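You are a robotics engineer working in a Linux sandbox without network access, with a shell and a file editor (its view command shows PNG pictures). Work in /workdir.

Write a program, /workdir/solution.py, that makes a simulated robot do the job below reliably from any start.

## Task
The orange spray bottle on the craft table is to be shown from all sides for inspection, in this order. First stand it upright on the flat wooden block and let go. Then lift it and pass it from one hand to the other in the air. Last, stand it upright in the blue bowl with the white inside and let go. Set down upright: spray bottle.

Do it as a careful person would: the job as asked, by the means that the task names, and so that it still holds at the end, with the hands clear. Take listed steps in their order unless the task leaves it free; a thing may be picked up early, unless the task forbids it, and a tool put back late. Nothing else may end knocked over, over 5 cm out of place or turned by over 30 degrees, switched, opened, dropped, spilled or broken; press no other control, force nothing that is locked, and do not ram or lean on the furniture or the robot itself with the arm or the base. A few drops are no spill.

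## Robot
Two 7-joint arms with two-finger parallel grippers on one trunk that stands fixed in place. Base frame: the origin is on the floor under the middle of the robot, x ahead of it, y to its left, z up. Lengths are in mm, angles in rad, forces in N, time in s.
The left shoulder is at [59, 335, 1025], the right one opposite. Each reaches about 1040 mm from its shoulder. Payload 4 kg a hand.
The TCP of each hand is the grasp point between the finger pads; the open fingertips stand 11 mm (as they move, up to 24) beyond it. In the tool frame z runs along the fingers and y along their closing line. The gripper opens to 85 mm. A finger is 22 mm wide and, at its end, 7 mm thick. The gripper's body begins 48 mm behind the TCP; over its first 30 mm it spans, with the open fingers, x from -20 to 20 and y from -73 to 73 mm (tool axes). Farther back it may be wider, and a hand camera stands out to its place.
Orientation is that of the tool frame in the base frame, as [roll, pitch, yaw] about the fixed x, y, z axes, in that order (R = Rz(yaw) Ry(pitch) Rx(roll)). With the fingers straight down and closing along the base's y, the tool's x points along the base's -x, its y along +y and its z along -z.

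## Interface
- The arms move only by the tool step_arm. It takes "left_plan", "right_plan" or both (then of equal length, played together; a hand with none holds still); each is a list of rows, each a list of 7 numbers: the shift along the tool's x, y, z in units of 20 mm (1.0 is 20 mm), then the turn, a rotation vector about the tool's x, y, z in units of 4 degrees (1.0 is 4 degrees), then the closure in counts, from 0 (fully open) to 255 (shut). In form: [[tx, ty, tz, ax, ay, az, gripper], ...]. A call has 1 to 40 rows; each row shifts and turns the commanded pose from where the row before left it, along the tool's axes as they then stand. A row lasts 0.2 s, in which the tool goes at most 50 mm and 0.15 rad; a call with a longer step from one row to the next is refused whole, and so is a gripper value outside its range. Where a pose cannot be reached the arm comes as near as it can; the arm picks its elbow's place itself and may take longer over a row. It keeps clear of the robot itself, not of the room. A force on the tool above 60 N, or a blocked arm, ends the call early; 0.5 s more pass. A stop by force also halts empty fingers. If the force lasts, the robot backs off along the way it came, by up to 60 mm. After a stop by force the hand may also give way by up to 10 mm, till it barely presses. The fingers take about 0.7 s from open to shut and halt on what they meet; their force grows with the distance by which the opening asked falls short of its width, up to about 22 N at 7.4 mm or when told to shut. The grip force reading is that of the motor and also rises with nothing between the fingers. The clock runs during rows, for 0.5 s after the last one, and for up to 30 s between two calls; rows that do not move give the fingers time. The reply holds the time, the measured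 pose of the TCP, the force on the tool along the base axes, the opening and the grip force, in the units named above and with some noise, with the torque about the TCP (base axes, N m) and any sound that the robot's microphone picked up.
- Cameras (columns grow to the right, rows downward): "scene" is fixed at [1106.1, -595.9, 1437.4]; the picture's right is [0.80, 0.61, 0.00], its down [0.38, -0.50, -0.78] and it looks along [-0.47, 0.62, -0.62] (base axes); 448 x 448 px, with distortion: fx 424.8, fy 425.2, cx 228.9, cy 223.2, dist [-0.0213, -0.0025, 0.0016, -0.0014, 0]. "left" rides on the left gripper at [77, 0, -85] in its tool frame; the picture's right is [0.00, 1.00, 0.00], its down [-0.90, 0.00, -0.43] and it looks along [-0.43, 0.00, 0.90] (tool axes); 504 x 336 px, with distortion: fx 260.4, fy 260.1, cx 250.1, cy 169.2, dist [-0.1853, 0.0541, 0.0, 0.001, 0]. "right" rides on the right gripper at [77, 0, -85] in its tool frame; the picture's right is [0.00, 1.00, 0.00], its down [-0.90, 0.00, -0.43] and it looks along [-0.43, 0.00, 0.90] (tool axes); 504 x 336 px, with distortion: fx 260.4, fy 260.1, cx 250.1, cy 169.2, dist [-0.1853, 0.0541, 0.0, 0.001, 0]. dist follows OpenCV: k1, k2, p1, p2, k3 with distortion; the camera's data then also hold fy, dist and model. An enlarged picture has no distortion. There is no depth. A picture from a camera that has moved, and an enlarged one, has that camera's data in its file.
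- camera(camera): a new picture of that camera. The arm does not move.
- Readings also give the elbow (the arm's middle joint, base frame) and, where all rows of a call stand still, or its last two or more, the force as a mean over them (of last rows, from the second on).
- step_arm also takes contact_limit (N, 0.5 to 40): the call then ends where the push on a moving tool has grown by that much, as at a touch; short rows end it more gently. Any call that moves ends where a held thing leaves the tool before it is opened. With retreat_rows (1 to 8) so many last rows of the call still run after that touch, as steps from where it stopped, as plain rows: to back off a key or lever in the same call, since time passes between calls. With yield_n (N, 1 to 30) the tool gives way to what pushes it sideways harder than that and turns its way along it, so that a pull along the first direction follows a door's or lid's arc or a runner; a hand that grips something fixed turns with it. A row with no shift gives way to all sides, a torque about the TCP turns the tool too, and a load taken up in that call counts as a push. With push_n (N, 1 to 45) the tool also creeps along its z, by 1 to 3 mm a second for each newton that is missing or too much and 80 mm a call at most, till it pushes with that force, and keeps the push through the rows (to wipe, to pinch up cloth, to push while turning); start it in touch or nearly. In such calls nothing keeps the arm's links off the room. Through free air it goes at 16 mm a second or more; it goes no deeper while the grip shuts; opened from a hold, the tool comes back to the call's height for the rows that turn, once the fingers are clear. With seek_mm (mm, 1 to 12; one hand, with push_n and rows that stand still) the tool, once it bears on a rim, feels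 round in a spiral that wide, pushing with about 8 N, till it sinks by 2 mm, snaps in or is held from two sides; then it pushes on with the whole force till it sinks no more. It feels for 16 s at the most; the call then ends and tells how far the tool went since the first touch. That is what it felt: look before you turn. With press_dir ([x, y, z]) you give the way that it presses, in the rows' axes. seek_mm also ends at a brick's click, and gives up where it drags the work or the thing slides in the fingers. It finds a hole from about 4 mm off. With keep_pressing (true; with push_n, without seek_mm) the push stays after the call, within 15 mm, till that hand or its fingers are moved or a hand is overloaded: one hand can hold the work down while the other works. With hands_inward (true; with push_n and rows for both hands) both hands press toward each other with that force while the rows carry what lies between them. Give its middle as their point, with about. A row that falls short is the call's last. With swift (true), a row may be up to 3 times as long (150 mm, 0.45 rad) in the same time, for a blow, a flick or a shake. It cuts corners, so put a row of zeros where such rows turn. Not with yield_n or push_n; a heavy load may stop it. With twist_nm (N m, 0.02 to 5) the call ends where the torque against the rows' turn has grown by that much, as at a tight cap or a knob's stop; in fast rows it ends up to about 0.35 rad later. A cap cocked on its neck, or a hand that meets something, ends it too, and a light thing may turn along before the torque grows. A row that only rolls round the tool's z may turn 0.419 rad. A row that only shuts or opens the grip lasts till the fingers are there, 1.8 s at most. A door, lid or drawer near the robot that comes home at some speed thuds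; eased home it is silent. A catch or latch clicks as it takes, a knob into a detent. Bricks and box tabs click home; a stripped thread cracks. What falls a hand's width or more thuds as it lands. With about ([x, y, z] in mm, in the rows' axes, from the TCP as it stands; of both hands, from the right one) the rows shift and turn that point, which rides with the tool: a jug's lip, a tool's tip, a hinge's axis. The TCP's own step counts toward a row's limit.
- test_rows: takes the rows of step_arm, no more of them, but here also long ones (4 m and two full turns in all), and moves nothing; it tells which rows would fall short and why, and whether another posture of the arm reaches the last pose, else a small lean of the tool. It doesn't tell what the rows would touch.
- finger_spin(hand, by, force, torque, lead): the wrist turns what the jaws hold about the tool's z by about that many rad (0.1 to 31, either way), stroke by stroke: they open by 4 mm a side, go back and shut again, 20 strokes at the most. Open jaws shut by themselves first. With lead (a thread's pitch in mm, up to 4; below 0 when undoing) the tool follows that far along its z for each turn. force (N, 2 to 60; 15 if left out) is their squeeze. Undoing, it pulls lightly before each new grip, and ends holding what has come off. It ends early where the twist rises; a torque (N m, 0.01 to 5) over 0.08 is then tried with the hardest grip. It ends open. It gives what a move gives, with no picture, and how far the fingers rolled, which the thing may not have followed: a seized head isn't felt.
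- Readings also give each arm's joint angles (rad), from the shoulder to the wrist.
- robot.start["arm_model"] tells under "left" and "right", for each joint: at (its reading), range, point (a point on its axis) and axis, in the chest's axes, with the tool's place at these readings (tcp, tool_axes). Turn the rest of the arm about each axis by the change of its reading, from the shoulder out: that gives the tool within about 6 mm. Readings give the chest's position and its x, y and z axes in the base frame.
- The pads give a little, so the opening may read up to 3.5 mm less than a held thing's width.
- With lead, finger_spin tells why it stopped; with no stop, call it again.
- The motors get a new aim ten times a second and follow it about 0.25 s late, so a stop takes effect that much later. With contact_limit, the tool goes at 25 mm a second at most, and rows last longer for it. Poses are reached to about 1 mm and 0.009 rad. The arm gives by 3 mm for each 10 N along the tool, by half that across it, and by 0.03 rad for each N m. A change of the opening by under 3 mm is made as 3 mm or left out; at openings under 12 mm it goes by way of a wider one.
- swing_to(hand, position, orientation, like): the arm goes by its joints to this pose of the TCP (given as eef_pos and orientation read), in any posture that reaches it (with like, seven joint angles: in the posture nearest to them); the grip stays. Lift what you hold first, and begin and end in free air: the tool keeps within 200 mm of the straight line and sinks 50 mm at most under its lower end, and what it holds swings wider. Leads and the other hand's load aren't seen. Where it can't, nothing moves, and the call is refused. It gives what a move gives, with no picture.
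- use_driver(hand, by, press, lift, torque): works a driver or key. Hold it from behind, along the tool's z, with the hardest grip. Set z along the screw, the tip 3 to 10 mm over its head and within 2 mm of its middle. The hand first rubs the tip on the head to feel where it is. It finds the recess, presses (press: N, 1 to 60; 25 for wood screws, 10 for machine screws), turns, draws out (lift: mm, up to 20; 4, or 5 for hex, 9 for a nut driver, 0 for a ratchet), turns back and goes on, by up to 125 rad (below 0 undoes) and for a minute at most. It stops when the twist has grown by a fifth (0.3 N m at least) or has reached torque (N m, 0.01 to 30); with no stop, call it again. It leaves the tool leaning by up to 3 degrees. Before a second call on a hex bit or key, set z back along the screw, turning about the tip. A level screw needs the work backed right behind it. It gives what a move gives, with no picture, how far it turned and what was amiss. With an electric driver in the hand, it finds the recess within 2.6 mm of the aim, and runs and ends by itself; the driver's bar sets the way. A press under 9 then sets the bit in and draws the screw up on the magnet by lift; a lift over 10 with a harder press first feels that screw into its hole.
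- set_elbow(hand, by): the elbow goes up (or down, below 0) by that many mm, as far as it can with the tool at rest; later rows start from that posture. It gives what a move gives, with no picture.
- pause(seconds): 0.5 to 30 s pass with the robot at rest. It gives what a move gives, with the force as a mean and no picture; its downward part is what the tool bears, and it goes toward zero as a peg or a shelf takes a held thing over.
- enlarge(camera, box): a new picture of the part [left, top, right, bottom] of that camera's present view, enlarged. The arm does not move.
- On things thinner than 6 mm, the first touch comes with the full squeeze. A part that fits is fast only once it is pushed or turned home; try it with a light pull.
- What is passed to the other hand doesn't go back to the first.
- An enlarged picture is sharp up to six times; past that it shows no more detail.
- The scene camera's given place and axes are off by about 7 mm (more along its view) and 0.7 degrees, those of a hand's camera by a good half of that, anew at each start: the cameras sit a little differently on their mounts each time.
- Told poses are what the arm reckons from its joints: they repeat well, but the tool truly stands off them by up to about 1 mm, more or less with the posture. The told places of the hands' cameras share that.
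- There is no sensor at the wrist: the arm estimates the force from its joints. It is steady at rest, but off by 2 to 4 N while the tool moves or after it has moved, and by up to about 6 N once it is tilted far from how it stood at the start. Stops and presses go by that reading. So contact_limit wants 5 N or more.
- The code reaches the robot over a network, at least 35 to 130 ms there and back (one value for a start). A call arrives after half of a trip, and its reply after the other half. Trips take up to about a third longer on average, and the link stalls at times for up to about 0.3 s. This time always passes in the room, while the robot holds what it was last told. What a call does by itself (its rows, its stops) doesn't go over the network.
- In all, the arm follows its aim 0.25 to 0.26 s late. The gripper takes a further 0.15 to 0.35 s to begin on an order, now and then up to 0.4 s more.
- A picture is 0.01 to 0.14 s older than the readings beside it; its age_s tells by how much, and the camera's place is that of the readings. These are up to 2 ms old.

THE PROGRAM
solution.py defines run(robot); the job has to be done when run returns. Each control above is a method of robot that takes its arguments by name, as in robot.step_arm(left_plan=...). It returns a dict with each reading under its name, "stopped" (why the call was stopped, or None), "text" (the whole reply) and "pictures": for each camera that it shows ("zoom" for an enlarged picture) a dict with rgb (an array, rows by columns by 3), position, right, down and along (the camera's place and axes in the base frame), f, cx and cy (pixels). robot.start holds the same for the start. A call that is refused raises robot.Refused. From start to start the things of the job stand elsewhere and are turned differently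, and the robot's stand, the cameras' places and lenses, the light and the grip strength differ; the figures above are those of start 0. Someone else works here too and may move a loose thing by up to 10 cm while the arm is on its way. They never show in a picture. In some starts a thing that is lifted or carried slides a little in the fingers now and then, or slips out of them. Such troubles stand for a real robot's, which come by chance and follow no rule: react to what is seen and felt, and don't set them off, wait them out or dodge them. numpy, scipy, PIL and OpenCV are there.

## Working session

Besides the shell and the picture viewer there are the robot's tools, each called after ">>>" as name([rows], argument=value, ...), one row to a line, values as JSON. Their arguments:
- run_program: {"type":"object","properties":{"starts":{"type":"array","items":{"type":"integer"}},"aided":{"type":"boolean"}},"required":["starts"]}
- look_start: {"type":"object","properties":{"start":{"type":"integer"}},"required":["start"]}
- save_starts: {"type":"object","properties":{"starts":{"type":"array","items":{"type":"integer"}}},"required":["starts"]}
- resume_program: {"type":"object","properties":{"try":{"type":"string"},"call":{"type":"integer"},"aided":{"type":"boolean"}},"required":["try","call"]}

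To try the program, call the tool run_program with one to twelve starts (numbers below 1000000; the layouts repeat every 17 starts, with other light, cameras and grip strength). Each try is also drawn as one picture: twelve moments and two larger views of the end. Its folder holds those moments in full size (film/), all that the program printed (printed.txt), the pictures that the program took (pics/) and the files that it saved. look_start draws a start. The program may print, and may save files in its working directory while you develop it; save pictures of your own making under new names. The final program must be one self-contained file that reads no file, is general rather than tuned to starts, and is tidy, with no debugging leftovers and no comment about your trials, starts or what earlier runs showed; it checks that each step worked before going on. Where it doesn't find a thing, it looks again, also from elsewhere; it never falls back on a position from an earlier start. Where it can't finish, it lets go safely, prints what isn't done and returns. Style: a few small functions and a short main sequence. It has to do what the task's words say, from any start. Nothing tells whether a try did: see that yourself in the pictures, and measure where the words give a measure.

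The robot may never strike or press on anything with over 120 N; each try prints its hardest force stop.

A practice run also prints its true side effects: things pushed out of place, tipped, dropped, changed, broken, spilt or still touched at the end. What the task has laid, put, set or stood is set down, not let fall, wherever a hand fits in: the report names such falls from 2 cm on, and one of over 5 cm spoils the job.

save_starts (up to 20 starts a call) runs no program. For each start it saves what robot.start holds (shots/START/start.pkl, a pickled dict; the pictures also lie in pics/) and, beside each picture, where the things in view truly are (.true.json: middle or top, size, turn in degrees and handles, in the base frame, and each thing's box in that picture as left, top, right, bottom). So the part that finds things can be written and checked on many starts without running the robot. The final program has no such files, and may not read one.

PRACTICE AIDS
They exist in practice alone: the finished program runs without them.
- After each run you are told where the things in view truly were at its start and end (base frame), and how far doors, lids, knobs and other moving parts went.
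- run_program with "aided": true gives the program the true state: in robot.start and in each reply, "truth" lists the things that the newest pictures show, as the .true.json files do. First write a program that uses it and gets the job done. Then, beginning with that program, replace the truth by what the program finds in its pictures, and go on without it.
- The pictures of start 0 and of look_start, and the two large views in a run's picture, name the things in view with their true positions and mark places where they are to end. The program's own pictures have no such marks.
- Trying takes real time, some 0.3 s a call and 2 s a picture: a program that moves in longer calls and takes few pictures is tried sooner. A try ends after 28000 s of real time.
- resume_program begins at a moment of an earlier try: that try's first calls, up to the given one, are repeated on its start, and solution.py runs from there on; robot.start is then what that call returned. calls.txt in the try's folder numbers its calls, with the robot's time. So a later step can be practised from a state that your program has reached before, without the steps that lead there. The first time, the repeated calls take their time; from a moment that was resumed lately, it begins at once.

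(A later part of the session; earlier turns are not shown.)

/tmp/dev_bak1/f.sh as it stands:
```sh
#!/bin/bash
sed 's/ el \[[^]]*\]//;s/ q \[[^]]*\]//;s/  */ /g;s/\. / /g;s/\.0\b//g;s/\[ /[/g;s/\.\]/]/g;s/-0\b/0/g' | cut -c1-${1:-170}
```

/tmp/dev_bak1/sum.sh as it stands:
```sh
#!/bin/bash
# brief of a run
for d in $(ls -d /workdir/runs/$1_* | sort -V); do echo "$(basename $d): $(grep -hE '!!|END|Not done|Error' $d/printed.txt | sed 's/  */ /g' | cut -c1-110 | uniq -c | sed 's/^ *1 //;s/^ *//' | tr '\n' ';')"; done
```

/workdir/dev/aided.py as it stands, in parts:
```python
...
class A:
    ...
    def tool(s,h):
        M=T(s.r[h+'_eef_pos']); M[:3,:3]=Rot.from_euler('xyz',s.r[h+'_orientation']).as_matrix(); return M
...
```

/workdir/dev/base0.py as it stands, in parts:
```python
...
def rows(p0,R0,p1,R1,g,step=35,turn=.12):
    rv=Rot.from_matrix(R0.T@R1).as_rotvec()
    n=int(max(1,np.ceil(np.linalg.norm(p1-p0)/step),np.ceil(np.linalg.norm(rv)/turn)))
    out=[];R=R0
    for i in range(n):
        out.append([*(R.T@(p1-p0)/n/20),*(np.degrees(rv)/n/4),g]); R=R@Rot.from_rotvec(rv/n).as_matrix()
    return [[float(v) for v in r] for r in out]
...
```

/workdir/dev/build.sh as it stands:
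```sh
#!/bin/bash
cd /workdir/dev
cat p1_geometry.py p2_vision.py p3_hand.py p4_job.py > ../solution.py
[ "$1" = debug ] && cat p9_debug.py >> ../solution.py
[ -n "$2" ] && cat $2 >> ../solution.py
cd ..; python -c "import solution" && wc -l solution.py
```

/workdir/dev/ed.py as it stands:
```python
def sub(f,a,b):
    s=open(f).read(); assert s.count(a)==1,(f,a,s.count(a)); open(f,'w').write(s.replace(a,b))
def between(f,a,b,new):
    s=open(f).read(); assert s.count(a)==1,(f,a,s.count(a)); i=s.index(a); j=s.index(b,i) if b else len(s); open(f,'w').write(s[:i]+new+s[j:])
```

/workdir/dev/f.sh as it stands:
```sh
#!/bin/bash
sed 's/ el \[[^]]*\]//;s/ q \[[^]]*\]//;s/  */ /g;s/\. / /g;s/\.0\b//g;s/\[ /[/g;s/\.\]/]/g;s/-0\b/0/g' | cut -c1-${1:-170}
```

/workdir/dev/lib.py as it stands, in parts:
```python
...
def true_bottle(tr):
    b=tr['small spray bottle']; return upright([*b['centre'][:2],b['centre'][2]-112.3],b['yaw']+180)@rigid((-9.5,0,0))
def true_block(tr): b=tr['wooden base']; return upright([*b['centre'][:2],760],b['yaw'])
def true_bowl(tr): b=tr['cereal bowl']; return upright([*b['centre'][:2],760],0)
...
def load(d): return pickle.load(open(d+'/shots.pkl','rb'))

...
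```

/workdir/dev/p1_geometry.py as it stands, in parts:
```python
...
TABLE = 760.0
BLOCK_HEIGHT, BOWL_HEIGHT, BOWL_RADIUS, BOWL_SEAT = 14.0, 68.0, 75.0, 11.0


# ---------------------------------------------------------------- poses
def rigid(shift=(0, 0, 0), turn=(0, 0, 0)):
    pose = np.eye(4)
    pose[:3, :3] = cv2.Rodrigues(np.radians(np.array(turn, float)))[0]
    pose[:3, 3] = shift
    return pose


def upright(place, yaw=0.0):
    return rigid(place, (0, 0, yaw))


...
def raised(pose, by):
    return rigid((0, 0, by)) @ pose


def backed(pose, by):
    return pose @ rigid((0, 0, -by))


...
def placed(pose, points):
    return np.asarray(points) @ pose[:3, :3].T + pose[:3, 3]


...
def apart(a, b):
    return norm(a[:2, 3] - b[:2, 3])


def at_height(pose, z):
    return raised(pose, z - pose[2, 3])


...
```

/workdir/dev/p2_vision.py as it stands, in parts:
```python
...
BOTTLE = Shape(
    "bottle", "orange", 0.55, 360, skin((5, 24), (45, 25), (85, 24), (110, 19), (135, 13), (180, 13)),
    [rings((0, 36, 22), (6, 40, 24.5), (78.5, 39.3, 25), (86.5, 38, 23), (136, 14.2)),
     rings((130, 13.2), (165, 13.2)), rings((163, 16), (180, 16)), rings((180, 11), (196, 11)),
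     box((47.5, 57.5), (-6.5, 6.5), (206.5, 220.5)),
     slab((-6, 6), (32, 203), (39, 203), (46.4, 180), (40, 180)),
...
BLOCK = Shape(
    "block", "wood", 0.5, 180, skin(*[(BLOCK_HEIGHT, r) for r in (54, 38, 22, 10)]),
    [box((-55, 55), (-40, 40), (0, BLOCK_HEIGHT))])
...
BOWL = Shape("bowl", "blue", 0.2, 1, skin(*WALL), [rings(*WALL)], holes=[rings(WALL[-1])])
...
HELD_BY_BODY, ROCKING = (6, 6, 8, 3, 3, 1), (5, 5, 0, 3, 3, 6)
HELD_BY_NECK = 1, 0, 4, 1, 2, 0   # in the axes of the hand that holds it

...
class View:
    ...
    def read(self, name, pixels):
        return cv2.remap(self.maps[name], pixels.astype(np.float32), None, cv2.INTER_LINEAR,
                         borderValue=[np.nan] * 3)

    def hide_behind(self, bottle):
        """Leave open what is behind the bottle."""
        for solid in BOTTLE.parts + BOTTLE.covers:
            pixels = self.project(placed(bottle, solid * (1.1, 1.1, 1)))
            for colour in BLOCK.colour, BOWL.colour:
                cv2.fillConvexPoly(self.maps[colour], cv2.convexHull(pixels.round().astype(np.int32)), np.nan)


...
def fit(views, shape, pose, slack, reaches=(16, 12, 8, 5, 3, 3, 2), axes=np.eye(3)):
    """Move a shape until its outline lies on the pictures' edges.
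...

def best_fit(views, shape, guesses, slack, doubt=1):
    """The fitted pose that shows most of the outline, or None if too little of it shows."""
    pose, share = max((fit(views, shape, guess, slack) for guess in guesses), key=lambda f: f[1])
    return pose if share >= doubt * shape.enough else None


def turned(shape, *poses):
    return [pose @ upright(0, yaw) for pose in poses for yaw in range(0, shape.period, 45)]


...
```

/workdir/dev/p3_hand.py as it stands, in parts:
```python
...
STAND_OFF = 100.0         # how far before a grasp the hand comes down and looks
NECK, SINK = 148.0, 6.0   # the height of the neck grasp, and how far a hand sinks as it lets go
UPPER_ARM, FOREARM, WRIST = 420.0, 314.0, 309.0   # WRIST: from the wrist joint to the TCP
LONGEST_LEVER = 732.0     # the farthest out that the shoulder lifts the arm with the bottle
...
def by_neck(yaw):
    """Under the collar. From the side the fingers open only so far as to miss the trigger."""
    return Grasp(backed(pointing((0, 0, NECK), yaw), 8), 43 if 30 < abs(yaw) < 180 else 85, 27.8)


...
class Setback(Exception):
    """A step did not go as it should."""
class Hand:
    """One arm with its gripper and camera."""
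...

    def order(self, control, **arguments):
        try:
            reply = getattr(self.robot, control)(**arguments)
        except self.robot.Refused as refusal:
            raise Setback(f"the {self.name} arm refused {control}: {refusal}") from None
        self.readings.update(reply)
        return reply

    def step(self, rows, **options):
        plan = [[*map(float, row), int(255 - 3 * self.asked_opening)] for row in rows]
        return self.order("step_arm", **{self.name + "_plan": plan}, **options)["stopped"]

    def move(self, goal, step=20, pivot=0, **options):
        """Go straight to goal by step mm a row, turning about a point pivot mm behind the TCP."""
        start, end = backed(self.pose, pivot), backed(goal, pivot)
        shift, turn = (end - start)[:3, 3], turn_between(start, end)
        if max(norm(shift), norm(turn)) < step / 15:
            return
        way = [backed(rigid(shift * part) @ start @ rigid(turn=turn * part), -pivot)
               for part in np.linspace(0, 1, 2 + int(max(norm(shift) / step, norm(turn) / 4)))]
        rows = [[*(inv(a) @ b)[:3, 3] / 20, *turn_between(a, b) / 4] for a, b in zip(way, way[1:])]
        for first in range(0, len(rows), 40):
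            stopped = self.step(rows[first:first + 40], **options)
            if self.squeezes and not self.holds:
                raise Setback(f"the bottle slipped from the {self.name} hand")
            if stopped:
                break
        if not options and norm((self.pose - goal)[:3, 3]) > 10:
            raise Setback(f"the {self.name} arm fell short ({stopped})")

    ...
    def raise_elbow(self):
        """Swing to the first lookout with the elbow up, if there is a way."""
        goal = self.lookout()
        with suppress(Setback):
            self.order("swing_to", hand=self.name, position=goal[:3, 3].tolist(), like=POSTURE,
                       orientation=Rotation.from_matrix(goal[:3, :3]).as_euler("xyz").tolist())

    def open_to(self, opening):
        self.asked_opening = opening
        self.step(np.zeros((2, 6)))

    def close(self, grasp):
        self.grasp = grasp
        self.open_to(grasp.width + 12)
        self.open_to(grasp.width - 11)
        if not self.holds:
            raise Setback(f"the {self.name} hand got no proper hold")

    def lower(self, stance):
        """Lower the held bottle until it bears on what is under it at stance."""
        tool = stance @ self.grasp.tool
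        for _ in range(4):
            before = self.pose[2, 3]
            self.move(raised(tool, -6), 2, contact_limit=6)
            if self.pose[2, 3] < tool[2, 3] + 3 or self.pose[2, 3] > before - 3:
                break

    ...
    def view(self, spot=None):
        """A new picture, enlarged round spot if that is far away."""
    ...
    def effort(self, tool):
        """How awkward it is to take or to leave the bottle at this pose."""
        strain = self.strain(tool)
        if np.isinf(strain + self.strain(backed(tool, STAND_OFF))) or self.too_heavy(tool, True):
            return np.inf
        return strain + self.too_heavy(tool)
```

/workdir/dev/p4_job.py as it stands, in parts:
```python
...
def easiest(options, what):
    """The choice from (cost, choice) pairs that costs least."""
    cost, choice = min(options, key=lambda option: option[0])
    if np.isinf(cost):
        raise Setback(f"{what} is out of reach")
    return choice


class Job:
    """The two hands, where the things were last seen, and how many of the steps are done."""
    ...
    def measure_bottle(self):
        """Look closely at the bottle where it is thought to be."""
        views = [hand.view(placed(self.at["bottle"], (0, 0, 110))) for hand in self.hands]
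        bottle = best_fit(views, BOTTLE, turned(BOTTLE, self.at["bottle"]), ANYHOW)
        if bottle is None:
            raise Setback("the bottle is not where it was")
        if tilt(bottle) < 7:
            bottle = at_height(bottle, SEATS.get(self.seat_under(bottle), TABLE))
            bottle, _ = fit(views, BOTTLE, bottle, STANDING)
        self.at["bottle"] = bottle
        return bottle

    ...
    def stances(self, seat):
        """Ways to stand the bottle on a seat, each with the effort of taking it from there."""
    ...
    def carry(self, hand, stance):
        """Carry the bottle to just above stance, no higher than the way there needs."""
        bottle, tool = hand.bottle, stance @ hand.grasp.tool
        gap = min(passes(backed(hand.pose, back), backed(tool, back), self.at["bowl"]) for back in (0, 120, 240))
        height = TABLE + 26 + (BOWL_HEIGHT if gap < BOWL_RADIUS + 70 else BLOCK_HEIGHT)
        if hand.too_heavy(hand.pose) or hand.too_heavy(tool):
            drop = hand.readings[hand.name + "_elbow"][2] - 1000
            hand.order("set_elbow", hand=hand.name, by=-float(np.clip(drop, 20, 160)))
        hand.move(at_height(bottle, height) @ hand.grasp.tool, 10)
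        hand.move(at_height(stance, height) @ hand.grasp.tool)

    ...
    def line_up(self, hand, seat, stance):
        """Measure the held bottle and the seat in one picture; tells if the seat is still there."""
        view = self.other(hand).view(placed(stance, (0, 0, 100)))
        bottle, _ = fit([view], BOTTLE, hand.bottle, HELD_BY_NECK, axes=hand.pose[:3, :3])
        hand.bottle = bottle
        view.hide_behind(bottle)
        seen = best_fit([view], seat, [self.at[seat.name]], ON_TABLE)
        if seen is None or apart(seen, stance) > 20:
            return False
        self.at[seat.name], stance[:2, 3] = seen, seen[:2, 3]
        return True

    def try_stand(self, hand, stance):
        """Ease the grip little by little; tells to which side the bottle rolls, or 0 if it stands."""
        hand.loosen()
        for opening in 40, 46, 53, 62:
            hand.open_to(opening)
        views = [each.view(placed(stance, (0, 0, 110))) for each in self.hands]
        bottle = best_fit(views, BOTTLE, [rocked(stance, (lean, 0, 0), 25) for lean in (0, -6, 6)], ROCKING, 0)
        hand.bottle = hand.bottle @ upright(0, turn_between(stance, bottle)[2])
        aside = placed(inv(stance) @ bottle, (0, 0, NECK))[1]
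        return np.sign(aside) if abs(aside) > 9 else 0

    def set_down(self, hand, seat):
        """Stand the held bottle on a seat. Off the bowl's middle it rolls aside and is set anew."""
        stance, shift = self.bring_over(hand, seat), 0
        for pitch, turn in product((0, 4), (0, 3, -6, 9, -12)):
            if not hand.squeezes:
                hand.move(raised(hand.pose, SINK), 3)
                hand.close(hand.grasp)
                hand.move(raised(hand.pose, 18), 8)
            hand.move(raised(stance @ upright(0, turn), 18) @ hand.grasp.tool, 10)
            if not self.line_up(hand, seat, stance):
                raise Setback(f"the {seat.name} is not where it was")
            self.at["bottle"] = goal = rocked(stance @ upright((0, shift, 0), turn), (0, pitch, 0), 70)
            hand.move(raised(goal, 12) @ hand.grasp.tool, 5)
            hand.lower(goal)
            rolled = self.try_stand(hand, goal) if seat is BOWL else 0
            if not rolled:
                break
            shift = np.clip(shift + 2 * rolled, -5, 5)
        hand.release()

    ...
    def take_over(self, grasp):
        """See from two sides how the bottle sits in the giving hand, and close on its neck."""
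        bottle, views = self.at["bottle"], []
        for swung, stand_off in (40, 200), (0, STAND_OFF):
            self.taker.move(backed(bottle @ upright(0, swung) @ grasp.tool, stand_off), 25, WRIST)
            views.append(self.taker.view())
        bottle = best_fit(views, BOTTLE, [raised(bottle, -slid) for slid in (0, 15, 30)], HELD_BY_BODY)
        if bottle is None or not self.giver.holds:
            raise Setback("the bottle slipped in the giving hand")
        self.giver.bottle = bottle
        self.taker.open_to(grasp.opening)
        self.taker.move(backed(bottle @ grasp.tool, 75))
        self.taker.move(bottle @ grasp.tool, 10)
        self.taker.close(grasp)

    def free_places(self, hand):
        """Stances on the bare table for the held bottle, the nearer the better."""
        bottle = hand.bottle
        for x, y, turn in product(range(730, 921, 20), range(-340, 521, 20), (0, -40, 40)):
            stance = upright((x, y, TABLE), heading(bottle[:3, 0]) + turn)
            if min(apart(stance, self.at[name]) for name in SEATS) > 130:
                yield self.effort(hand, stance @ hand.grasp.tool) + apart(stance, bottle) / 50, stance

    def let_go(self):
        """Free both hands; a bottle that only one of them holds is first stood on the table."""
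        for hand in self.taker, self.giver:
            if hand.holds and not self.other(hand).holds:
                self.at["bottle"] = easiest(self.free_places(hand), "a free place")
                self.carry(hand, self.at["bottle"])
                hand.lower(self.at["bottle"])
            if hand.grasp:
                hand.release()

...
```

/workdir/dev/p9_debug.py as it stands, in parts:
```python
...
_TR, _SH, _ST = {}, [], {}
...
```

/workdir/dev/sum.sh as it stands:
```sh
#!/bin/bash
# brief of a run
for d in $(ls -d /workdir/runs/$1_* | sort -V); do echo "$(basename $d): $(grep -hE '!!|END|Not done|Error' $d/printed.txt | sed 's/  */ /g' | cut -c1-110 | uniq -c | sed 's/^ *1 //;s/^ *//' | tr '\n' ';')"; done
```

```bash
cd /workdir; dev/sum.sh 020
```

```text
020_start13: !!FREE 1 (-0.1);END done 3 real 164 cpu 9;
020_start104: !!LEANS-1 7 (-3.5);!!LEANS-1 4 (-1.4);!!FREE 1 (0.7);END done 3 real 215 cpu 10;
020_start106: !!MOVED cereal bowl [925.0, 509.0, 794.0] [927.0, 510.0, 794.0];!!LEANS-1 6 (-3.5);!!FREE 2 (-2.6);END done 3 real 204 cpu 9;
020_start116: !!FREE 2 (1.2);END done 3 real 167 cpu 9;
020_start117: !!SETBACK the bottle slipped from the right hand;!!FREE 3 (-0.6);END done 3 real 228 cpu 15;
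020_start118: !!FREE 2 (1.4);END done 3 real 160 cpu 9;
020_start119: !!FREE 1 (-0.2);END done 3 real 161 cpu 9;
020_start120: !!FREE 2 (-1.2);END done 3 real 156 cpu 9;
020_start121: !!LEANS-1 4 (-1.7);!!FREE 6 (-0.1);END done 3 real 192 cpu 9;
020_start122: !!FREE 0 (0.1);END done 3 real 150 cpu 9;
020_start123: !!FREE 1 (-1.8);END done 3 real 163 cpu 9;
020_start124: !!FREE 1 (-2.5);END done 3 real 172 cpu 9;
```

```bash
cd /workdir && grep -B5 -A3 "SETBACK" runs/020_start117/printed.txt | dev/f.sh 150; echo; grep -B26 -A3 "FREE" runs/020_start121/printed.txt | dev/f.sh 150; echo; grep -B9 -A4 "MOVED" runs/020_start106/printed.txt | dev/f.sh 150
```

```text
52 pass_over/take/close/open_to/step r 96.2 [820 -263 827] op 63.3 F [3 -2 2] B [817, -263, 886] 22 0 
53 pass_over/take/close/open_to/step r 97.6 [820 -263 827] op 50.8 F [2 -1 2] B [818, -264, 886] 21 0 
54 pass_over/carry/move/step r 98.8 [820 -263 855] op 50 F [3 -1 4] B [817, -264, 886] 21 0 
55 pass_over/carry/move/step r 103.8 [746 -46 854] op 50 F [4 0 5] B [745, -48, 885] 88 2 
56 pass_over/move/step r 105 [745 -46 892] op 40.2 F [3 -1 5] B [744, -63, 872] 89 0 STOP stopped in row 4 (right hand): the held thing left the tool;
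 !!SETBACK the bottle slipped from the right hand
the bottle slipped from the right hand
57 let_go/release/open_to/step r 107.3 [744 -45 891] op 85 F [3 -1 5] B [744, -63, 872] 89 0 
58 let_go/release/move/step r 109.9 [740 -144 911] op 85 F [4 -1 5] B [744, -63, 872] 89 0 

82 set_down/move/step l 176.7 [766 327 930] op 28.8 F [-1 -1 -1] B [780, 324, 897] 165 0 
83 set_down/lower/move/step l 179.3 [765 328 917] op 28.8 F [-2 -3 3] B [780, 325, 883] 165 0 
84 set_down/try_stand/try_stand/loosen/open_to/step l 181.3 [766 328 913] op 35.1 F [-3 -2 0] B [779, 323, 883] 166 1 
85 set_down/try_stand/try_stand/loosen/move/step l 182.5 [765 328 907] op 35.1 F [-3 -1 1] B [779, 324, 883] 166 0 
86 set_down/try_stand/try_stand/open_to/step l 183.9 [766 328 906] op 40.5 F [-3 -1 0] B [779, 322, 883] 166 1 
87 set_down/try_stand/try_stand/open_to/step l 185.8 [766 328 906] op 46.3 F [-3 -1 0] B [778, 319, 883] 166 3 
88 set_down/try_stand/try_stand/open_to/step l 187 [766 328 906] op 53.2 F [-3 -1 0] B [777, 316, 883] 166 4 
89 set_down/try_stand/try_stand/open_to/step l 188.4 [766 328 906] op 62.4 F [-3 -1 0] B [777, 316, 883] 166 4 
 # try_stand* bottle [771.9 321.9 771.1] yaw -14 tilt 2.6 share 0.78 err [2 -1.1 0.4] yaw 0.3 truetilt 4
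 !!LEANS-1 4 (-1.7)
92 set_down/move/step l 190.1 [766 328 913] op 62.4 F [-2 -2 0] B [777, 316, 883] 166 4 
93 set_down/close/open_to/step l 191.5 [765 328 913] op 40.5 F [-2 -2 -1] B [779, 321, 883] 166 2 
94 set_down/close/open_to/step l 192.9 [765 328 913] op 30.4 F [-2 -2 0] B [780, 325, 883] 166 0 
95 set_down/move/step l 194.2 [765 328 930] op 30.4 F [-1 0 -5] B [779, 325, 900] 166 1 
96 set_down/move/step l 195.1 [766 328 936] op 30.4 F [-1 -1 -6] B [781, 326, 906] 169 1 
 # line_up bottle [776.3 326 789.7] yaw -11 tilt 0.9 share 0.84 err [2.8 -1.5 -4.8] yaw 0.2 truetilt 1
 # line_up* bowl [772.9 326.8 760 ] yaw -4 tilt 0 share 0.69 err [1.9 1.8 0 ] yaw -41.7
98 set_down/move/step l 196.3 [764 326 929] op 30.4 F [-2 -1 -6] B [779, 324, 899] 169 1 
99 set_down/lower/move/step l 198.7 [765 326 913] op 30.4 F [-2 -1 -2] B [780, 324, 883] 169 1 
100 set_down/try_stand/try_stand/loosen/open_to/step l 200.1 [765 326 912] op 34.9 F [-2 -1 0] B [780, 326, 883] 169 2 
101 set_down/try_stand/try_stand/loosen/move/step l 201.3 [764 326 906] op 34.9 F [-1 -1 1] B [780, 324, 883] 169 1 
102 set_down/try_stand/try_stand/open_to/step l 202.8 [765 326 906] op 40.7 F [-2 -1 0] B [780, 327, 883] 169 3 
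103 set_down/try_stand/try_stand/open_to/step l 204.2 [765 326 906] op 45.6 F [-2 -1 0] B [781, 330, 883] 169 4 
104 set_down/try_stand/try_stand/open_to/step l 205.4 [764 326 906] op 53.6 F [-1 -2 1] B [782, 333, 883] 169 5 
105 set_down/try_stand/try_stand/open_to/step l 206.8 [764 326 906] op 61.6 F [-1 -2 1] B [782, 333, 883] 169 6 
 # try_stand* bottle [775.9 334.6 770.4] yaw -10 tilt 1.1 share 0.73 err [1.1 0.6 0.1] yaw 1.4 truetilt 6
 !!FREE 6 (0.1)
108 set_down/release/open_to/step l 208.9 [764 326 906] op 85.3 F [-1 -2 1] B [782, 333, 883] 169 6 
109 set_down/release/move/step l 211.5 [666 344 907] op 85.3 F [-1 -1 -1] B [782, 333, 883] 169 6 
110 survey/find/park/travel/move/step r 212.7 [684 82 1091] op 85.3 F [2 0 1] B [782, 333, 883] 169 6 

75 set_down/bring_over/travel/move/step r 153.9 [800 286 1092] op 85.1 F [-2 4 -2] B [937, 512, 961] -175 1 
76 set_down/bring_over/travel/move/step r 155.4 [800 287 1002] op 85.1 F [0 3 -1] B [937, 512, 961] -175 1 
 # line_up bottle [927.1 510 853 ] yaw -2 tilt 0.4 share 0.77 err [0.4 -1.6 4.3] yaw -6.9 truetilt 1
 # line_up* bowl [926.6 513.5 760 ] yaw 3 tilt 0 share 0.58 err [1.6 4.5 0 ] yaw -31.8
78 set_down/move/step l 157.5 [920 514 937] op 27.6 F [-1 4 3] B [936, 516, 897] -175 1 
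 # line_up bottle [927.6 514.1 788.6] yaw -2 tilt 1 share 0.84 err [0.9 -2.5 3 ] yaw -7.2 truetilt 1
 # line_up* bowl [926.5 513.5 760 ] yaw 6 tilt 0 share 0.58 err [1.5 4.5 0 ] yaw -29
80 set_down/move/step l 158.7 [922 514 932] op 27.6 F [-1 3 3] B [937, 515, 892] -175 1 
81 set_down/lower/move/step l 161.2 [921 514 924] op 27.6 F [-4 0 3] B [935, 515, 884] -175 2 STOP stopped in row 10 (left hand): the force on the too
 !!MOVED cereal bowl [925, 509, 794] [927, 510, 794]
82 set_down/lower/move/step l 163 [922 514 924] op 27.6 F [-1 1 2] B [937, 515, 884] -175 1 STOP stopped in row 6 (left hand): the force on the tool c
83 set_down/try_stand/try_stand/loosen/open_to/step l 165.2 [921 514 923] op 35.2 F [-2 3 2] B [937, 512, 884] -175 2 
84 set_down/try_stand/try_stand/loosen/move/step l 166.3 [921 513 917] op 35.2 F [-2 1 3] B [937, 512, 884] -175 2 
85 set_down/try_stand/try_stand/open_to/step l 167.5 [921 513 917] op 40.5 F [-2 2 2] B [937, 510, 883] -176 3 
```

```bash
cd /workdir/dev && python - <<'EOF'
from ed import *
G,V,H,J='p1_geometry.py','p2_vision.py','p3_hand.py','p4_job.py'
sub(H,'< tool[2, 3] + 3 or','< tool[2, 3] + 5 or')
sub(J,'''        aside = placed(inv(stance) @ bottle, (0, 0, NECK))[1]
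        return np.sign(aside) if abs(aside) > 9 else 0
''','''        aside = placed(inv(stance) @ bottle, MIDDLE)[1]
        return np.sign(aside) if abs(aside) > 6.5 else 0

    def lift_again(self, hand, stance):
        """Close the eased fingers on the neck, which rights the bottle, and lift it a little."""
        hand.move(at_height(hand.pose, stance[2, 3] + NECK), 3)
        hand.bottle = at_height(hand.bottle, stance[2, 3])
        hand.close(hand.grasp)
        hand.move(raised(hand.pose, 18), 8)
''')
sub(J,'''                hand.move(raised(hand.pose, SINK), 3)
                hand.close(hand.grasp)
                hand.move(raised(hand.pose, 18), 8)
''','''                self.lift_again(hand, stance)
''')
s=open(J).read().replace('(0, 0, 110)','MIDDLE').replace('placed(stance, (0, 0, 100))','placed(stance, MIDDLE)'); open(J,'w').write(s)
sub(H,'-SINK','-6')
sub(H,'''NECK, SINK = 148.0, 6.0   # the height of the neck grasp, and how far a hand sinks as it lets go
''','')
sub(G,'''14.0, 68.0, 75.0, 11.0
''','''14.0, 68.0, 75.0, 11.0
NECK, MIDDLE = 148.0, (0, 0, 110)   # on the bottle
''')
EOF
cat > x_move.py <<'EOF'

# pretend that things were moved: spoil the believed place once for each step
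_rng=None; _did=set()
def _spoil(job,name,key):
    global _rng
    if _rng is None: _rng=np.random.default_rng(int(abs(job.giver.first_pose[0,3])*10))
    if key in _did: return
    _did.add(key); a=_rng.uniform(0,6.28); r=_rng.uniform(15,100)
    job.at[name]=rigid((r*np.cos(a),r*np.sin(a),0))@job.at[name]@upright(0,_rng.uniform(-25,25)); print('   !!FAKE',key,'%.0f,%.0f'%(r*np.cos(a),r*np.sin(a)))
_bo,_tf=Job.bring_over,Job.take_for
def bring_over(self,hand,seat): _spoil(self,seat.name,seat.name); return _bo(self,hand,seat)
def take_for(self,*a): _spoil(self,'bottle','bottle'); return _tf(self,*a)
Job.bring_over,Job.take_for=bring_over,take_for
EOF
./build.sh debug x_move.py
```

```text
879 solution.py
```

>>> run_program(starts=[125,126,127,128,129,130,131,132,133,134], aided=true)

```text
start 125: the program ran to its end; ended at 216 s after 125 calls; force stops 0; side effects: none; picture: runs/021_start125/film.png
truly, at the start (base frame, mm): small spray bottle middle [715.0, 101.0, 872.0], turned -87.0 degrees; wooden base middle [793.0, -81.0, 767.0], turned -4.0 degrees; cereal bowl middle [784.0, 352.0, 794.0], turned 28.0 degrees; small spray bottle trigger middle [713.0, 132.0, 940.0], turned to -0.0 degrees (shut 0.0, open 20.0)
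truly, at the end (base frame, mm): small spray bottle middle [775.0, 351.0, 883.0], turned -14.0 degrees; wooden base middle [793.0, -81.0, 767.0], turned -4.0 degrees; cereal bowl middle [784.0, 352.0, 794.0], turned 28.0 degrees; small spray bottle trigger middle [745.0, 356.0, 951.0], turned to -0.0 degrees (shut 0.0, open 20.0)
truly, parts that move: small spray bottle trigger turns from 0 (shut) to 20 (open) degrees: -0 at the start, -0 to -0 on the way, -0 at the end; stapler top turns from -9 (shut) to -140 (open) degrees: -8.8 at the start, -8.8 to -8.8 on the way, -8.8 at the end; staple magazine turns from -7 (shut) to 2 (open) degrees: -6.6 at the start, -6.6 to -6.6 on the way, -6.6 at the end

start 126: the program ran to its end; ended at 233 s after 141 calls; force stops 0; side effects: none; picture: runs/021_start126/film.png
truly, at the start (base frame, mm): small spray bottle middle [794.0, 108.0, 872.0], turned 13.0 degrees; wooden base middle [736.0, -8.0, 767.0], turned -161.0 degrees; cereal bowl middle [697.0, 312.0, 794.0], turned 16.0 degrees
truly, at the end (base frame, mm): small spray bottle middle [706.0, 309.0, 883.0], turned 150.0 degrees; wooden base middle [736.0, -8.0, 767.0], turned -161.0 degrees; cereal bowl middle [697.0, 312.0, 794.0], turned 16.0 degrees; small spray bottle trigger middle [735.0, 295.0, 950.0], turned to -0.0 degrees (shut 0.0, open 20.0)
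truly, parts that move: small spray bottle trigger turns from 0 (shut) to 20 (open) degrees: -0 at the start, -0 to -0 on the way, -0 at the end; stapler top turns from -9 (shut) to -140 (open) degrees: -8.8 at the start, -8.8 to -8.8 on the way, -8.8 at the end; staple magazine turns from -7 (shut) to 2 (open) degrees: -6.6 at the start, -6.6 to -6.6 on the way, -6.6 at the end

start 127: the program ran to its end; ended at 228 s after 124 calls; force stops 0; side effects: none; picture: runs/021_start127/film.png
truly, at the start (base frame, mm): small spray bottle middle [881.0, 35.0, 872.0], turned 180.0 degrees; wooden base middle [744.0, -233.0, 767.0], turned -9.0 degrees; cereal bowl middle [841.0, 268.0, 794.0], turned -99.0 degrees
truly, at the end (base frame, mm): small spray bottle middle [834.0, 273.0, 883.0], turned -19.0 degrees; wooden base middle [744.0, -233.0, 767.0], turned -9.0 degrees; cereal bowl middle [841.0, 268.0, 794.0], turned -99.0 degrees; small spray bottle trigger middle [805.0, 286.0, 951.0], turned to -0.0 degrees (shut 0.0, open 20.0)
truly, parts that move: small spray bottle trigger turns from 0 (shut) to 20 (open) degrees: -0 at the start, -0 to -0 on the way, -0 at the end; stapler top turns from -9 (shut) to -140 (open) degrees: -8.8 at the start, -8.8 to -8.8 on the way, -8.8 at the end; staple magazine turns from -7 (shut) to 2 (open) degrees: -6.6 at the start, -6.6 to -6.6 on the way, -6.6 at the end

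start 128: the program ran to its end; ended at 247 s after 139 calls; force stops 0; side effects: none; picture: runs/021_start128/film.png
truly, at the start (base frame, mm): small spray bottle middle [724.0, 12.0, 872.0], turned 90.0 degrees; wooden base middle [886.0, -175.0, 767.0], turned 72.0 degrees; cereal bowl middle [869.0, 473.0, 794.0], turned 70.0 degrees; small spray bottle trigger middle [724.0, -18.0, 940.0], turned to -0.0 degrees (shut 0.0, open 20.0)
truly, at the end (base frame, mm): small spray bottle middle [879.0, 473.0, 883.0], turned -177.0 degrees; wooden base middle [886.0, -175.0, 767.0], turned 72.0 degrees; cereal bowl middle [869.0, 473.0, 794.0], turned 70.0 degrees; small spray bottle trigger middle [911.0, 474.0, 950.0], turned to -0.0 degrees (shut 0.0, open 20.0)
truly, parts that move: small spray bottle trigger turns from 0 (shut) to 20 (open) degrees: -0 at the start, -0 to -0 on the way, -0 at the end; stapler top turns from -9 (shut) to -140 (open) degrees: -8.8 at the start, -8.8 to -8.8 on the way, -8.8 at the end; staple magazine turns from -7 (shut) to 2 (open) degrees: -6.6 at the start, -6.6 to -6.6 on the way, -6.6 at the end

start 129: the program ran to its end; ended at 227 s after 120 calls; force stops 0; side effects: none; picture: runs/021_start129/film.png
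truly, at the start (base frame, mm): small spray bottle middle [845.0, 92.0, 872.0], turned 136.0 degrees; wooden base middle [765.0, -297.0, 767.0], turned -111.0 degrees; cereal bowl middle [706.0, 411.0, 794.0], turned 86.0 degrees
truly, at the end (base frame, mm): small spray bottle middle [714.0, 408.0, 883.0], turned 159.0 degrees; wooden base middle [765.0, -297.0, 767.0], turned -111.0 degrees; cereal bowl middle [706.0, 411.0, 794.0], turned 86.0 degrees; small spray bottle trigger middle [742.0, 397.0, 951.0], turned to -0.0 degrees (shut 0.0, open 20.0)
truly, parts that move: small spray bottle trigger turns from 0 (shut) to 20 (open) degrees: -0 at the start, -0 to -0 on the way, -0 at the end; stapler top turns from -9 (shut) to -140 (open) degrees: -8.8 at the start, -8.8 to -8.8 on the way, -8.8 at the end; staple magazine turns from -7 (shut) to 2 (open) degrees: -6.6 at the start, -6.6 to -6.6 on the way, -6.6 at the end

start 130: the program ran to its end; ended at 207 s after 119 calls; force stops 0; side effects: none; picture: runs/021_start130/film.png
truly, at the start (base frame, mm): small spray bottle middle [920.0, 3.0, 872.0], turned -92.0 degrees; wooden base middle [887.0, -142.0, 767.0], turned -43.0 degrees; cereal bowl middle [749.0, 84.0, 794.0], turned -79.0 degrees
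truly, at the end (base frame, mm): small spray bottle middle [739.0, 84.0, 883.0], turned -30.0 degrees; wooden base middle [887.0, -142.0, 767.0], turned -43.0 degrees; cereal bowl middle [749.0, 84.0, 794.0], turned -79.0 degrees
truly, parts that move: small spray bottle trigger turns from 0 (shut) to 20 (open) degrees: -0 at the start, -0 to -0 on the way, -0 at the end; stapler top turns from -9 (shut) to -140 (open) degrees: -8.8 at the start, -8.8 to -8.8 on the way, -8.8 at the end; staple magazine turns from -7 (shut) to 2 (open) degrees: -6.6 at the start, -6.6 to -6.6 on the way, -6.6 at the end; pupil of eye two turns from 0 (shut) to 360 (open) degrees: 0 at the start, 0 to 0 on the way, 0 at the end

start 131: the program ran to its end; ended at 231 s after 125 calls; force stops 0; side effects: none; picture: runs/021_start131/film.png
truly, at the start (base frame, mm): small spray bottle middle [856.0, 78.0, 872.0], turned -39.0 degrees; wooden base middle [721.0, -173.0, 767.0], turned -102.0 degrees; cereal bowl middle [774.0, 380.0, 794.0], turned 121.0 degrees
truly, at the end (base frame, mm): small spray bottle middle [765.0, 380.0, 883.0], turned 0.0 degrees; wooden base middle [721.0, -173.0, 767.0], turned -102.0 degrees; cereal bowl middle [774.0, 380.0, 794.0], turned 121.0 degrees; small spray bottle trigger middle [735.0, 381.0, 951.0], turned to -0.0 degrees (shut 0.0, open 20.0)
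truly, parts that move: small spray bottle trigger turns from 0 (shut) to 20 (open) degrees: -0 at the start, -0 to -0 on the way, -0 at the end; stapler top turns from -9 (shut) to -140 (open) degrees: -8.8 at the start, -8.8 to -8.8 on the way, -8.8 at the end; staple magazine turns from -7 (shut) to 2 (open) degrees: -6.6 at the start, -6.6 to -6.6 on the way, -6.6 at the end

start 132: the program ran to its end; ended at 272 s after 160 calls; force stops 0; side effects: none; picture: runs/021_start132/film.png
truly, at the start (base frame, mm): small spray bottle middle [758.0, -181.0, 872.0], turned -111.0 degrees; wooden base middle [722.0, -318.0, 767.0], turned -88.0 degrees; cereal bowl middle [869.0, 248.0, 794.0], turned -7.0 degrees; small spray bottle trigger middle [769.0, -153.0, 940.0], turned to -0.0 degrees (shut 0.0, open 20.0)
truly, at the end (base frame, mm): small spray bottle middle [861.0, 246.0, 883.0], turned -14.0 degrees; wooden base middle [722.0, -318.0, 767.0], turned -88.0 degrees; cereal bowl middle [869.0, 248.0, 794.0], turned -7.0 degrees; small spray bottle trigger middle [831.0, 251.0, 951.0], turned to -0.0 degrees (shut 0.0, open 20.0)
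truly, parts that move: small spray bottle trigger turns from 0 (shut) to 20 (open) degrees: -0 at the start, -0 to -0 on the way, -0 at the end; stapler top turns from -9 (shut) to -140 (open) degrees: -8.8 at the start, -8.8 to -8.8 on the way, -8.8 at the end; staple magazine turns from -7 (shut) to 2 (open) degrees: -6.6 at the start, -6.6 to -6.6 on the way, -6.6 at the end

start 133: the program ran to its end; ended at 265 s after 154 calls; force stops 0; side effects: none; picture: runs/021_start133/film.png
truly, at the start (base frame, mm): small spray bottle middle [888.0, -94.0, 872.0], turned -31.0 degrees; wooden base middle [723.0, -267.0, 767.0], turned 97.0 degrees; cereal bowl middle [755.0, 72.0, 794.0], turned 38.0 degrees
truly, at the end (base frame, mm): small spray bottle middle [750.0, 79.0, 883.0], turned -41.0 degrees; wooden base middle [723.0, -267.0, 767.0], turned 97.0 degrees; cereal bowl middle [755.0, 72.0, 794.0], turned 38.0 degrees
truly, parts that move: small spray bottle trigger turns from 0 (shut) to 20 (open) degrees: -0 at the start, -0 to -0 on the way, -0 at the end; stapler top turns from -9 (shut) to -140 (open) degrees: -8.8 at the start, -8.8 to -8.8 on the way, -8.8 at the end; staple magazine turns from -7 (shut) to 2 (open) degrees: -6.6 at the start, -6.6 to -6.6 on the way, -6.6 at the end

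start 134: the program ran to its end; ended at 265 s after 150 calls; force stops 0; side effects: none; picture: runs/021_start134/film.png
truly, at the start (base frame, mm): small spray bottle middle [778.0, 55.0, 872.0], turned -16.0 degrees; wooden base middle [826.0, -262.0, 767.0], turned 88.0 degrees; cereal bowl middle [853.0, 228.0, 794.0], turned -54.0 degrees; small spray bottle trigger middle [748.0, 64.0, 940.0], turned to -0.0 degrees (shut 0.0, open 20.0)
truly, at the end (base frame, mm): small spray bottle middle [861.0, 225.0, 883.0], turned 165.0 degrees; wooden base middle [826.0, -262.0, 767.0], turned 88.0 degrees; cereal bowl middle [853.0, 228.0, 794.0], turned -54.0 degrees
truly, parts that move: small spray bottle trigger turns from 0 (shut) to 20 (open) degrees: -0 at the start, -0 to -0 on the way, -0 at the end; stapler top turns from -9 (shut) to -140 (open) degrees: -8.8 at the start, -8.8 to -8.8 on the way, -8.8 at the end; staple magazine turns from -7 (shut) to 2 (open) degrees: -6.6 at the start, -6.6 to -6.6 on the way, -6.6 at the end
```

```bash
cd /workdir; dev/sum.sh 021
```

```text
021_start125: !!FAKE bottle 43,-81;!!SETBACK the bottle is not where it was;!!FAKE block -55,-9;!!FAKE bowl 45,20;!!FREE 2 (0.4);END done 3 real 353 cpu 12;
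021_start126: !!FAKE bottle 45,85;!!SETBACK the bottle is not where it was;!!FAKE block 30,-18;!!FAKE bowl 29,6;!!LEANS-1 6 (-2.6);!!FREE 2 (-0.4);END done 3 real 403 cpu 12;
021_start127: !!FAKE bottle -23,35;!!SETBACK the bottle is not where it was;!!FAKE block 45,13;!!FAKE bowl -49,12;!!FREE 2 (-0.5);END done 3 real 360 cpu 12;
021_start128: !!FAKE bottle -36,-55;!!SETBACK the bottle is not where it was;!!FAKE block 14,-86;!!FAKE bowl 27,-47;!!LEANS+1 6 (2.7);!!FREE 1 (0.7);END done 3 real 421 cpu 12;
021_start129: !!FAKE bottle 58,-46;!!SETBACK the bottle is not where it was;!!FAKE block 85,30;!!FAKE bowl 7,-19;!!FREE 0 (-0.6);END done 3 real 358 cpu 12;
021_start130: !!FAKE bottle 55,24;!!SETBACK the bottle is out of reach;!!FAKE block 1,-31;!!FAKE bowl -21,-50;!!FREE 3 (-0.3);END done 3 real 325 cpu 11;
021_start131: !!FAKE bottle 42,69;!!SETBACK the bottle is not where it was;!!FAKE block 18,-51;!!FAKE bowl -4,46;!!FREE 0 (0.4);END done 3 real 386 cpu 12;
021_start132: !!FAKE bottle -44,87;!!SETBACK the bottle is not where it was;!!FAKE block -13,81;!!SETBACK the block is not to be seen;!!FAKE bowl 2,17;!!LEANS+1 7 (4.0);!!FREE 2 (2.1);END done 3 real 456 cpu 15;
021_start133: !!FAKE bottle 43,47;!!SETBACK the bottle is not where it was;!!FAKE block -50,-10;!!FAKE bowl -10,-39;!!LEANS+1 6 (3.2);!!LEANS+1 5 (1.0);!!FREE 2 (-1.1);END done 3 real 424 cpu 13;
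021_start134: !!FAKE bottle 85,-47;!!SETBACK the bottle is not where it was;!!FAKE block -57,24;!!FAKE bowl -11,35;!!LEANS-1 6 (-3.1);!!FREE 0 (-1.1);END done 3 real 451 cpu 13;
```

```bash
cd /workdir/dev && cat > t_reach.py <<'EOF'
from lib import *
for f in ('p3_hand','p4_job'): exec(open(f'/workdir/dev/{f}.py').read())
def mk():
    j=Job.__new__(Job); hs=[]
    for n in('right','left'):
        h=Hand.__new__(Hand); h.name=n; h.side=1 if n=='left' else -1; h.shoulder=np.array([59,335*h.side,1025]); hs.append(h)
    j.hands=j.giver,j.taker=hs; j.at={}; j.take=lambda h,g:setattr(j,'g',g); return j
L={}
for d in glob.glob('/workdir/runs/019_*')+glob.glob('/workdir/runs/020_*'):
    tr=load(d)[4]['truth']; L[int(d.split('start')[1])%17]=dict(bottle=true_bottle(tr),block=true_block(tr),bowl=true_bowl(tr))
pickle.dump(L,open('layouts.pkl','wb'))
j=mk(); rng=np.random.default_rng(0)
def ok():
    try: j.take_for(BLOCK,j.hands)
    except Setback: return False
    return any(np.isfinite(j.taker.effort(s@by_neck(0).tool)) for _,s in j.stances(BOWL))
for name in 'bottle','block','bowl':
    n=0; bad=[]
    for k,l in L.items():
        for i in range(12):
            a=rng.uniform(0,6.28); r=rng.uniform(40,100); j.at=dict(l); p=j.at[name]=rigid((r*np.cos(a),r*np.sin(a),0))@l[name]
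            if p[0,3]<690 or min(apart(p,q) for m,q in l.items() if m!=name)<110: continue
            n+=1
            if not ok(): bad.append((k,*p[:2,3].round().astype(int).tolist()))
    print(name,n,len(bad),bad)
EOF
time python t_reach.py
```

```text
bottle 173 8 [(5, 972, 39), (5, 971, 115), (5, 996, 17), (5, 1000, 69), (5, 1005, 48), (14, 929, -167), (14, 942, -106), (14, 943, -116)]
block 174 5 [(2, 948, 102), (2, 993, 13), (2, 987, 26), (2, 1003, 25), (2, 973, 84)]
bowl 183 0 []
real	0m34.061s
user	0m34.046s
sys	0m0.160s
```

```bash
cd /workdir/dev && python - <<'EOF'
from ed import *
G,V,H,J='p1_geometry.py','p2_vision.py','p3_hand.py','p4_job.py'
between(V,'def best_fit(','def turned','''def best_fit(views, shape, guesses, slack, trusted=False, **options):
    """The fitted pose that shows most of the outline; None if that is too little, unless trusted."""
    pose, share = max((fit(views, shape, guess, slack, **options) for guess in guesses), key=lambda f: f[1])
    return pose if trusted or share > shape.enough else None


def slid(pose):
    return [raised(pose, -by) for by in (0, 15, 30)]


''')
sub(V,'HELD_BY_NECK = 1, 0, 4, 1, 2, 0','HELD_BY_NECK = 4, 0, 4, 1, 3, 0')
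sub(J,'ROCKING, 0)','ROCKING, trusted=True)')
sub(J,'[raised(bottle, -slid) for slid in (0, 15, 30)]','slid(bottle)')
sub(J,'''        bottle, _ = fit([view], BOTTLE, hand.bottle, HELD_BY_NECK, axes=hand.pose[:3, :3])
        hand.bottle = bottle
        view.hide_behind(bottle)
''','''        hand.bottle = best_fit([view], BOTTLE, slid(hand.bottle), HELD_BY_NECK, trusted=True, axes=hand.pose[:3, :3])
        view.hide_behind(hand.bottle)
''')
sub(J,'TABLE + 26 + (BOWL_HEIGHT if gap < BOWL_RADIUS + 70 else BLOCK_HEIGHT)','TABLE + (BOWL_HEIGHT + 40 if gap < BOWL_RADIUS + 70 else BLOCK_HEIGHT + 28)')
sub(J,'''                self.at["bottle"] = easiest(self.free_places(hand), "a free place")
                self.carry(hand, self.at["bottle"])
                hand.lower(self.at["bottle"])
''','''                with suppress(Setback):
                    self.carry(hand, easiest(self.free_places(hand), "a free place"))
                self.at["bottle"] = at_height(hand.bottle, TABLE)
                hand.lower(self.at["bottle"])
''')
sub(H,'''        for first in range(0, len(rows), 40):
            stopped = self.step(rows[first:first + 40], **options)
            if self.squeezes and not self.holds:
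                raise Setback(f"the bottle slipped from the {self.name} hand")
            if stopped:
                break
''','''        for first in range(0, len(rows), 40):
            self.check_hold()
            stopped = self.step(rows[first:first + 40], **options)
            if stopped:
                break
        self.check_hold()
''')
sub(H,'''        if not self.holds:
            raise Setback(f"the {self.name} hand got no proper hold")
''','''        self.check_hold()
''')
sub(H,'''    def order(''','''    def check_hold(self):
        if self.squeezes and not self.holds:
            raise Setback(f"the {self.name} hand has no proper hold of the bottle")

    def order(''')
EOF
cat > x_fail.py <<'EOF'

# forced troubles, one kind a start
_did=set()
def _once(k):
    if k in _did: return False
    _did.add(k); print('   !!FAKE',k); return True
def _kind(job):
    W=_TR['cereal bowl']['centre']; L=_pk.loads(LAY); k=min(L,key=lambda k:norm(L[k]-W[:2])); return KINDS[k]
_to,_ts,_lo,_cl=Job.take_over,Job.try_stand,Hand.lower,Hand.close
def take_over(self,g):
    if _kind(self)=='drop' and _once('drop'): self.giver.open_to(54); self.giver.open_to(39.5)
    return _to(self,g)
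def close(self,g):
    job=_ST['job']; k=_kind(job)
    if self is job.taker and job.giver.holds:
        if k=='high' and _once(k): self.move(raised(self.pose,20),5)
        if k=='miss' and _once(k): self.move(backed(self.pose,70),10)
        if k=='latedrop' and _once(k): job.giver.open_to(54); job.giver.open_to(39.5)
    return _cl(self,g)
def lower(self,st):
    if _kind(0)=='lean' and _ST['job'].done==2 and _once('lean'): st=st@rigid((0,4,0))@rigid(turn=(1.5,0,0))
    return _lo(self,st)
def try_stand(self,hand,st):
    r=_ts(self,hand,st)
    return 0 if _kind(0)=='lean' and _once('blind') else r
Job.take_over,Job.try_stand,Hand.lower,Hand.close=take_over,try_stand,lower,close
KINDS={k:['lean','high','drop','miss','latedrop'][k%5] for k in range(17)}
EOF
python - <<'EOF'
import pickle
L=pickle.load(open('/workdir/dev/layouts.pkl','rb'))
s=open('/workdir/dev/x_fail.py').read().replace('L=_pk.loads(LAY)','L={k:np.array(v) for k,v in %r.items()}'%{k:v['bowl'][:2,3].tolist() for k,v in L.items()})
open('/workdir/dev/x_fail.py','w').write(s); print(len(L))
EOF
./build.sh debug x_fail.py
```

```text
17
900 solution.py
```

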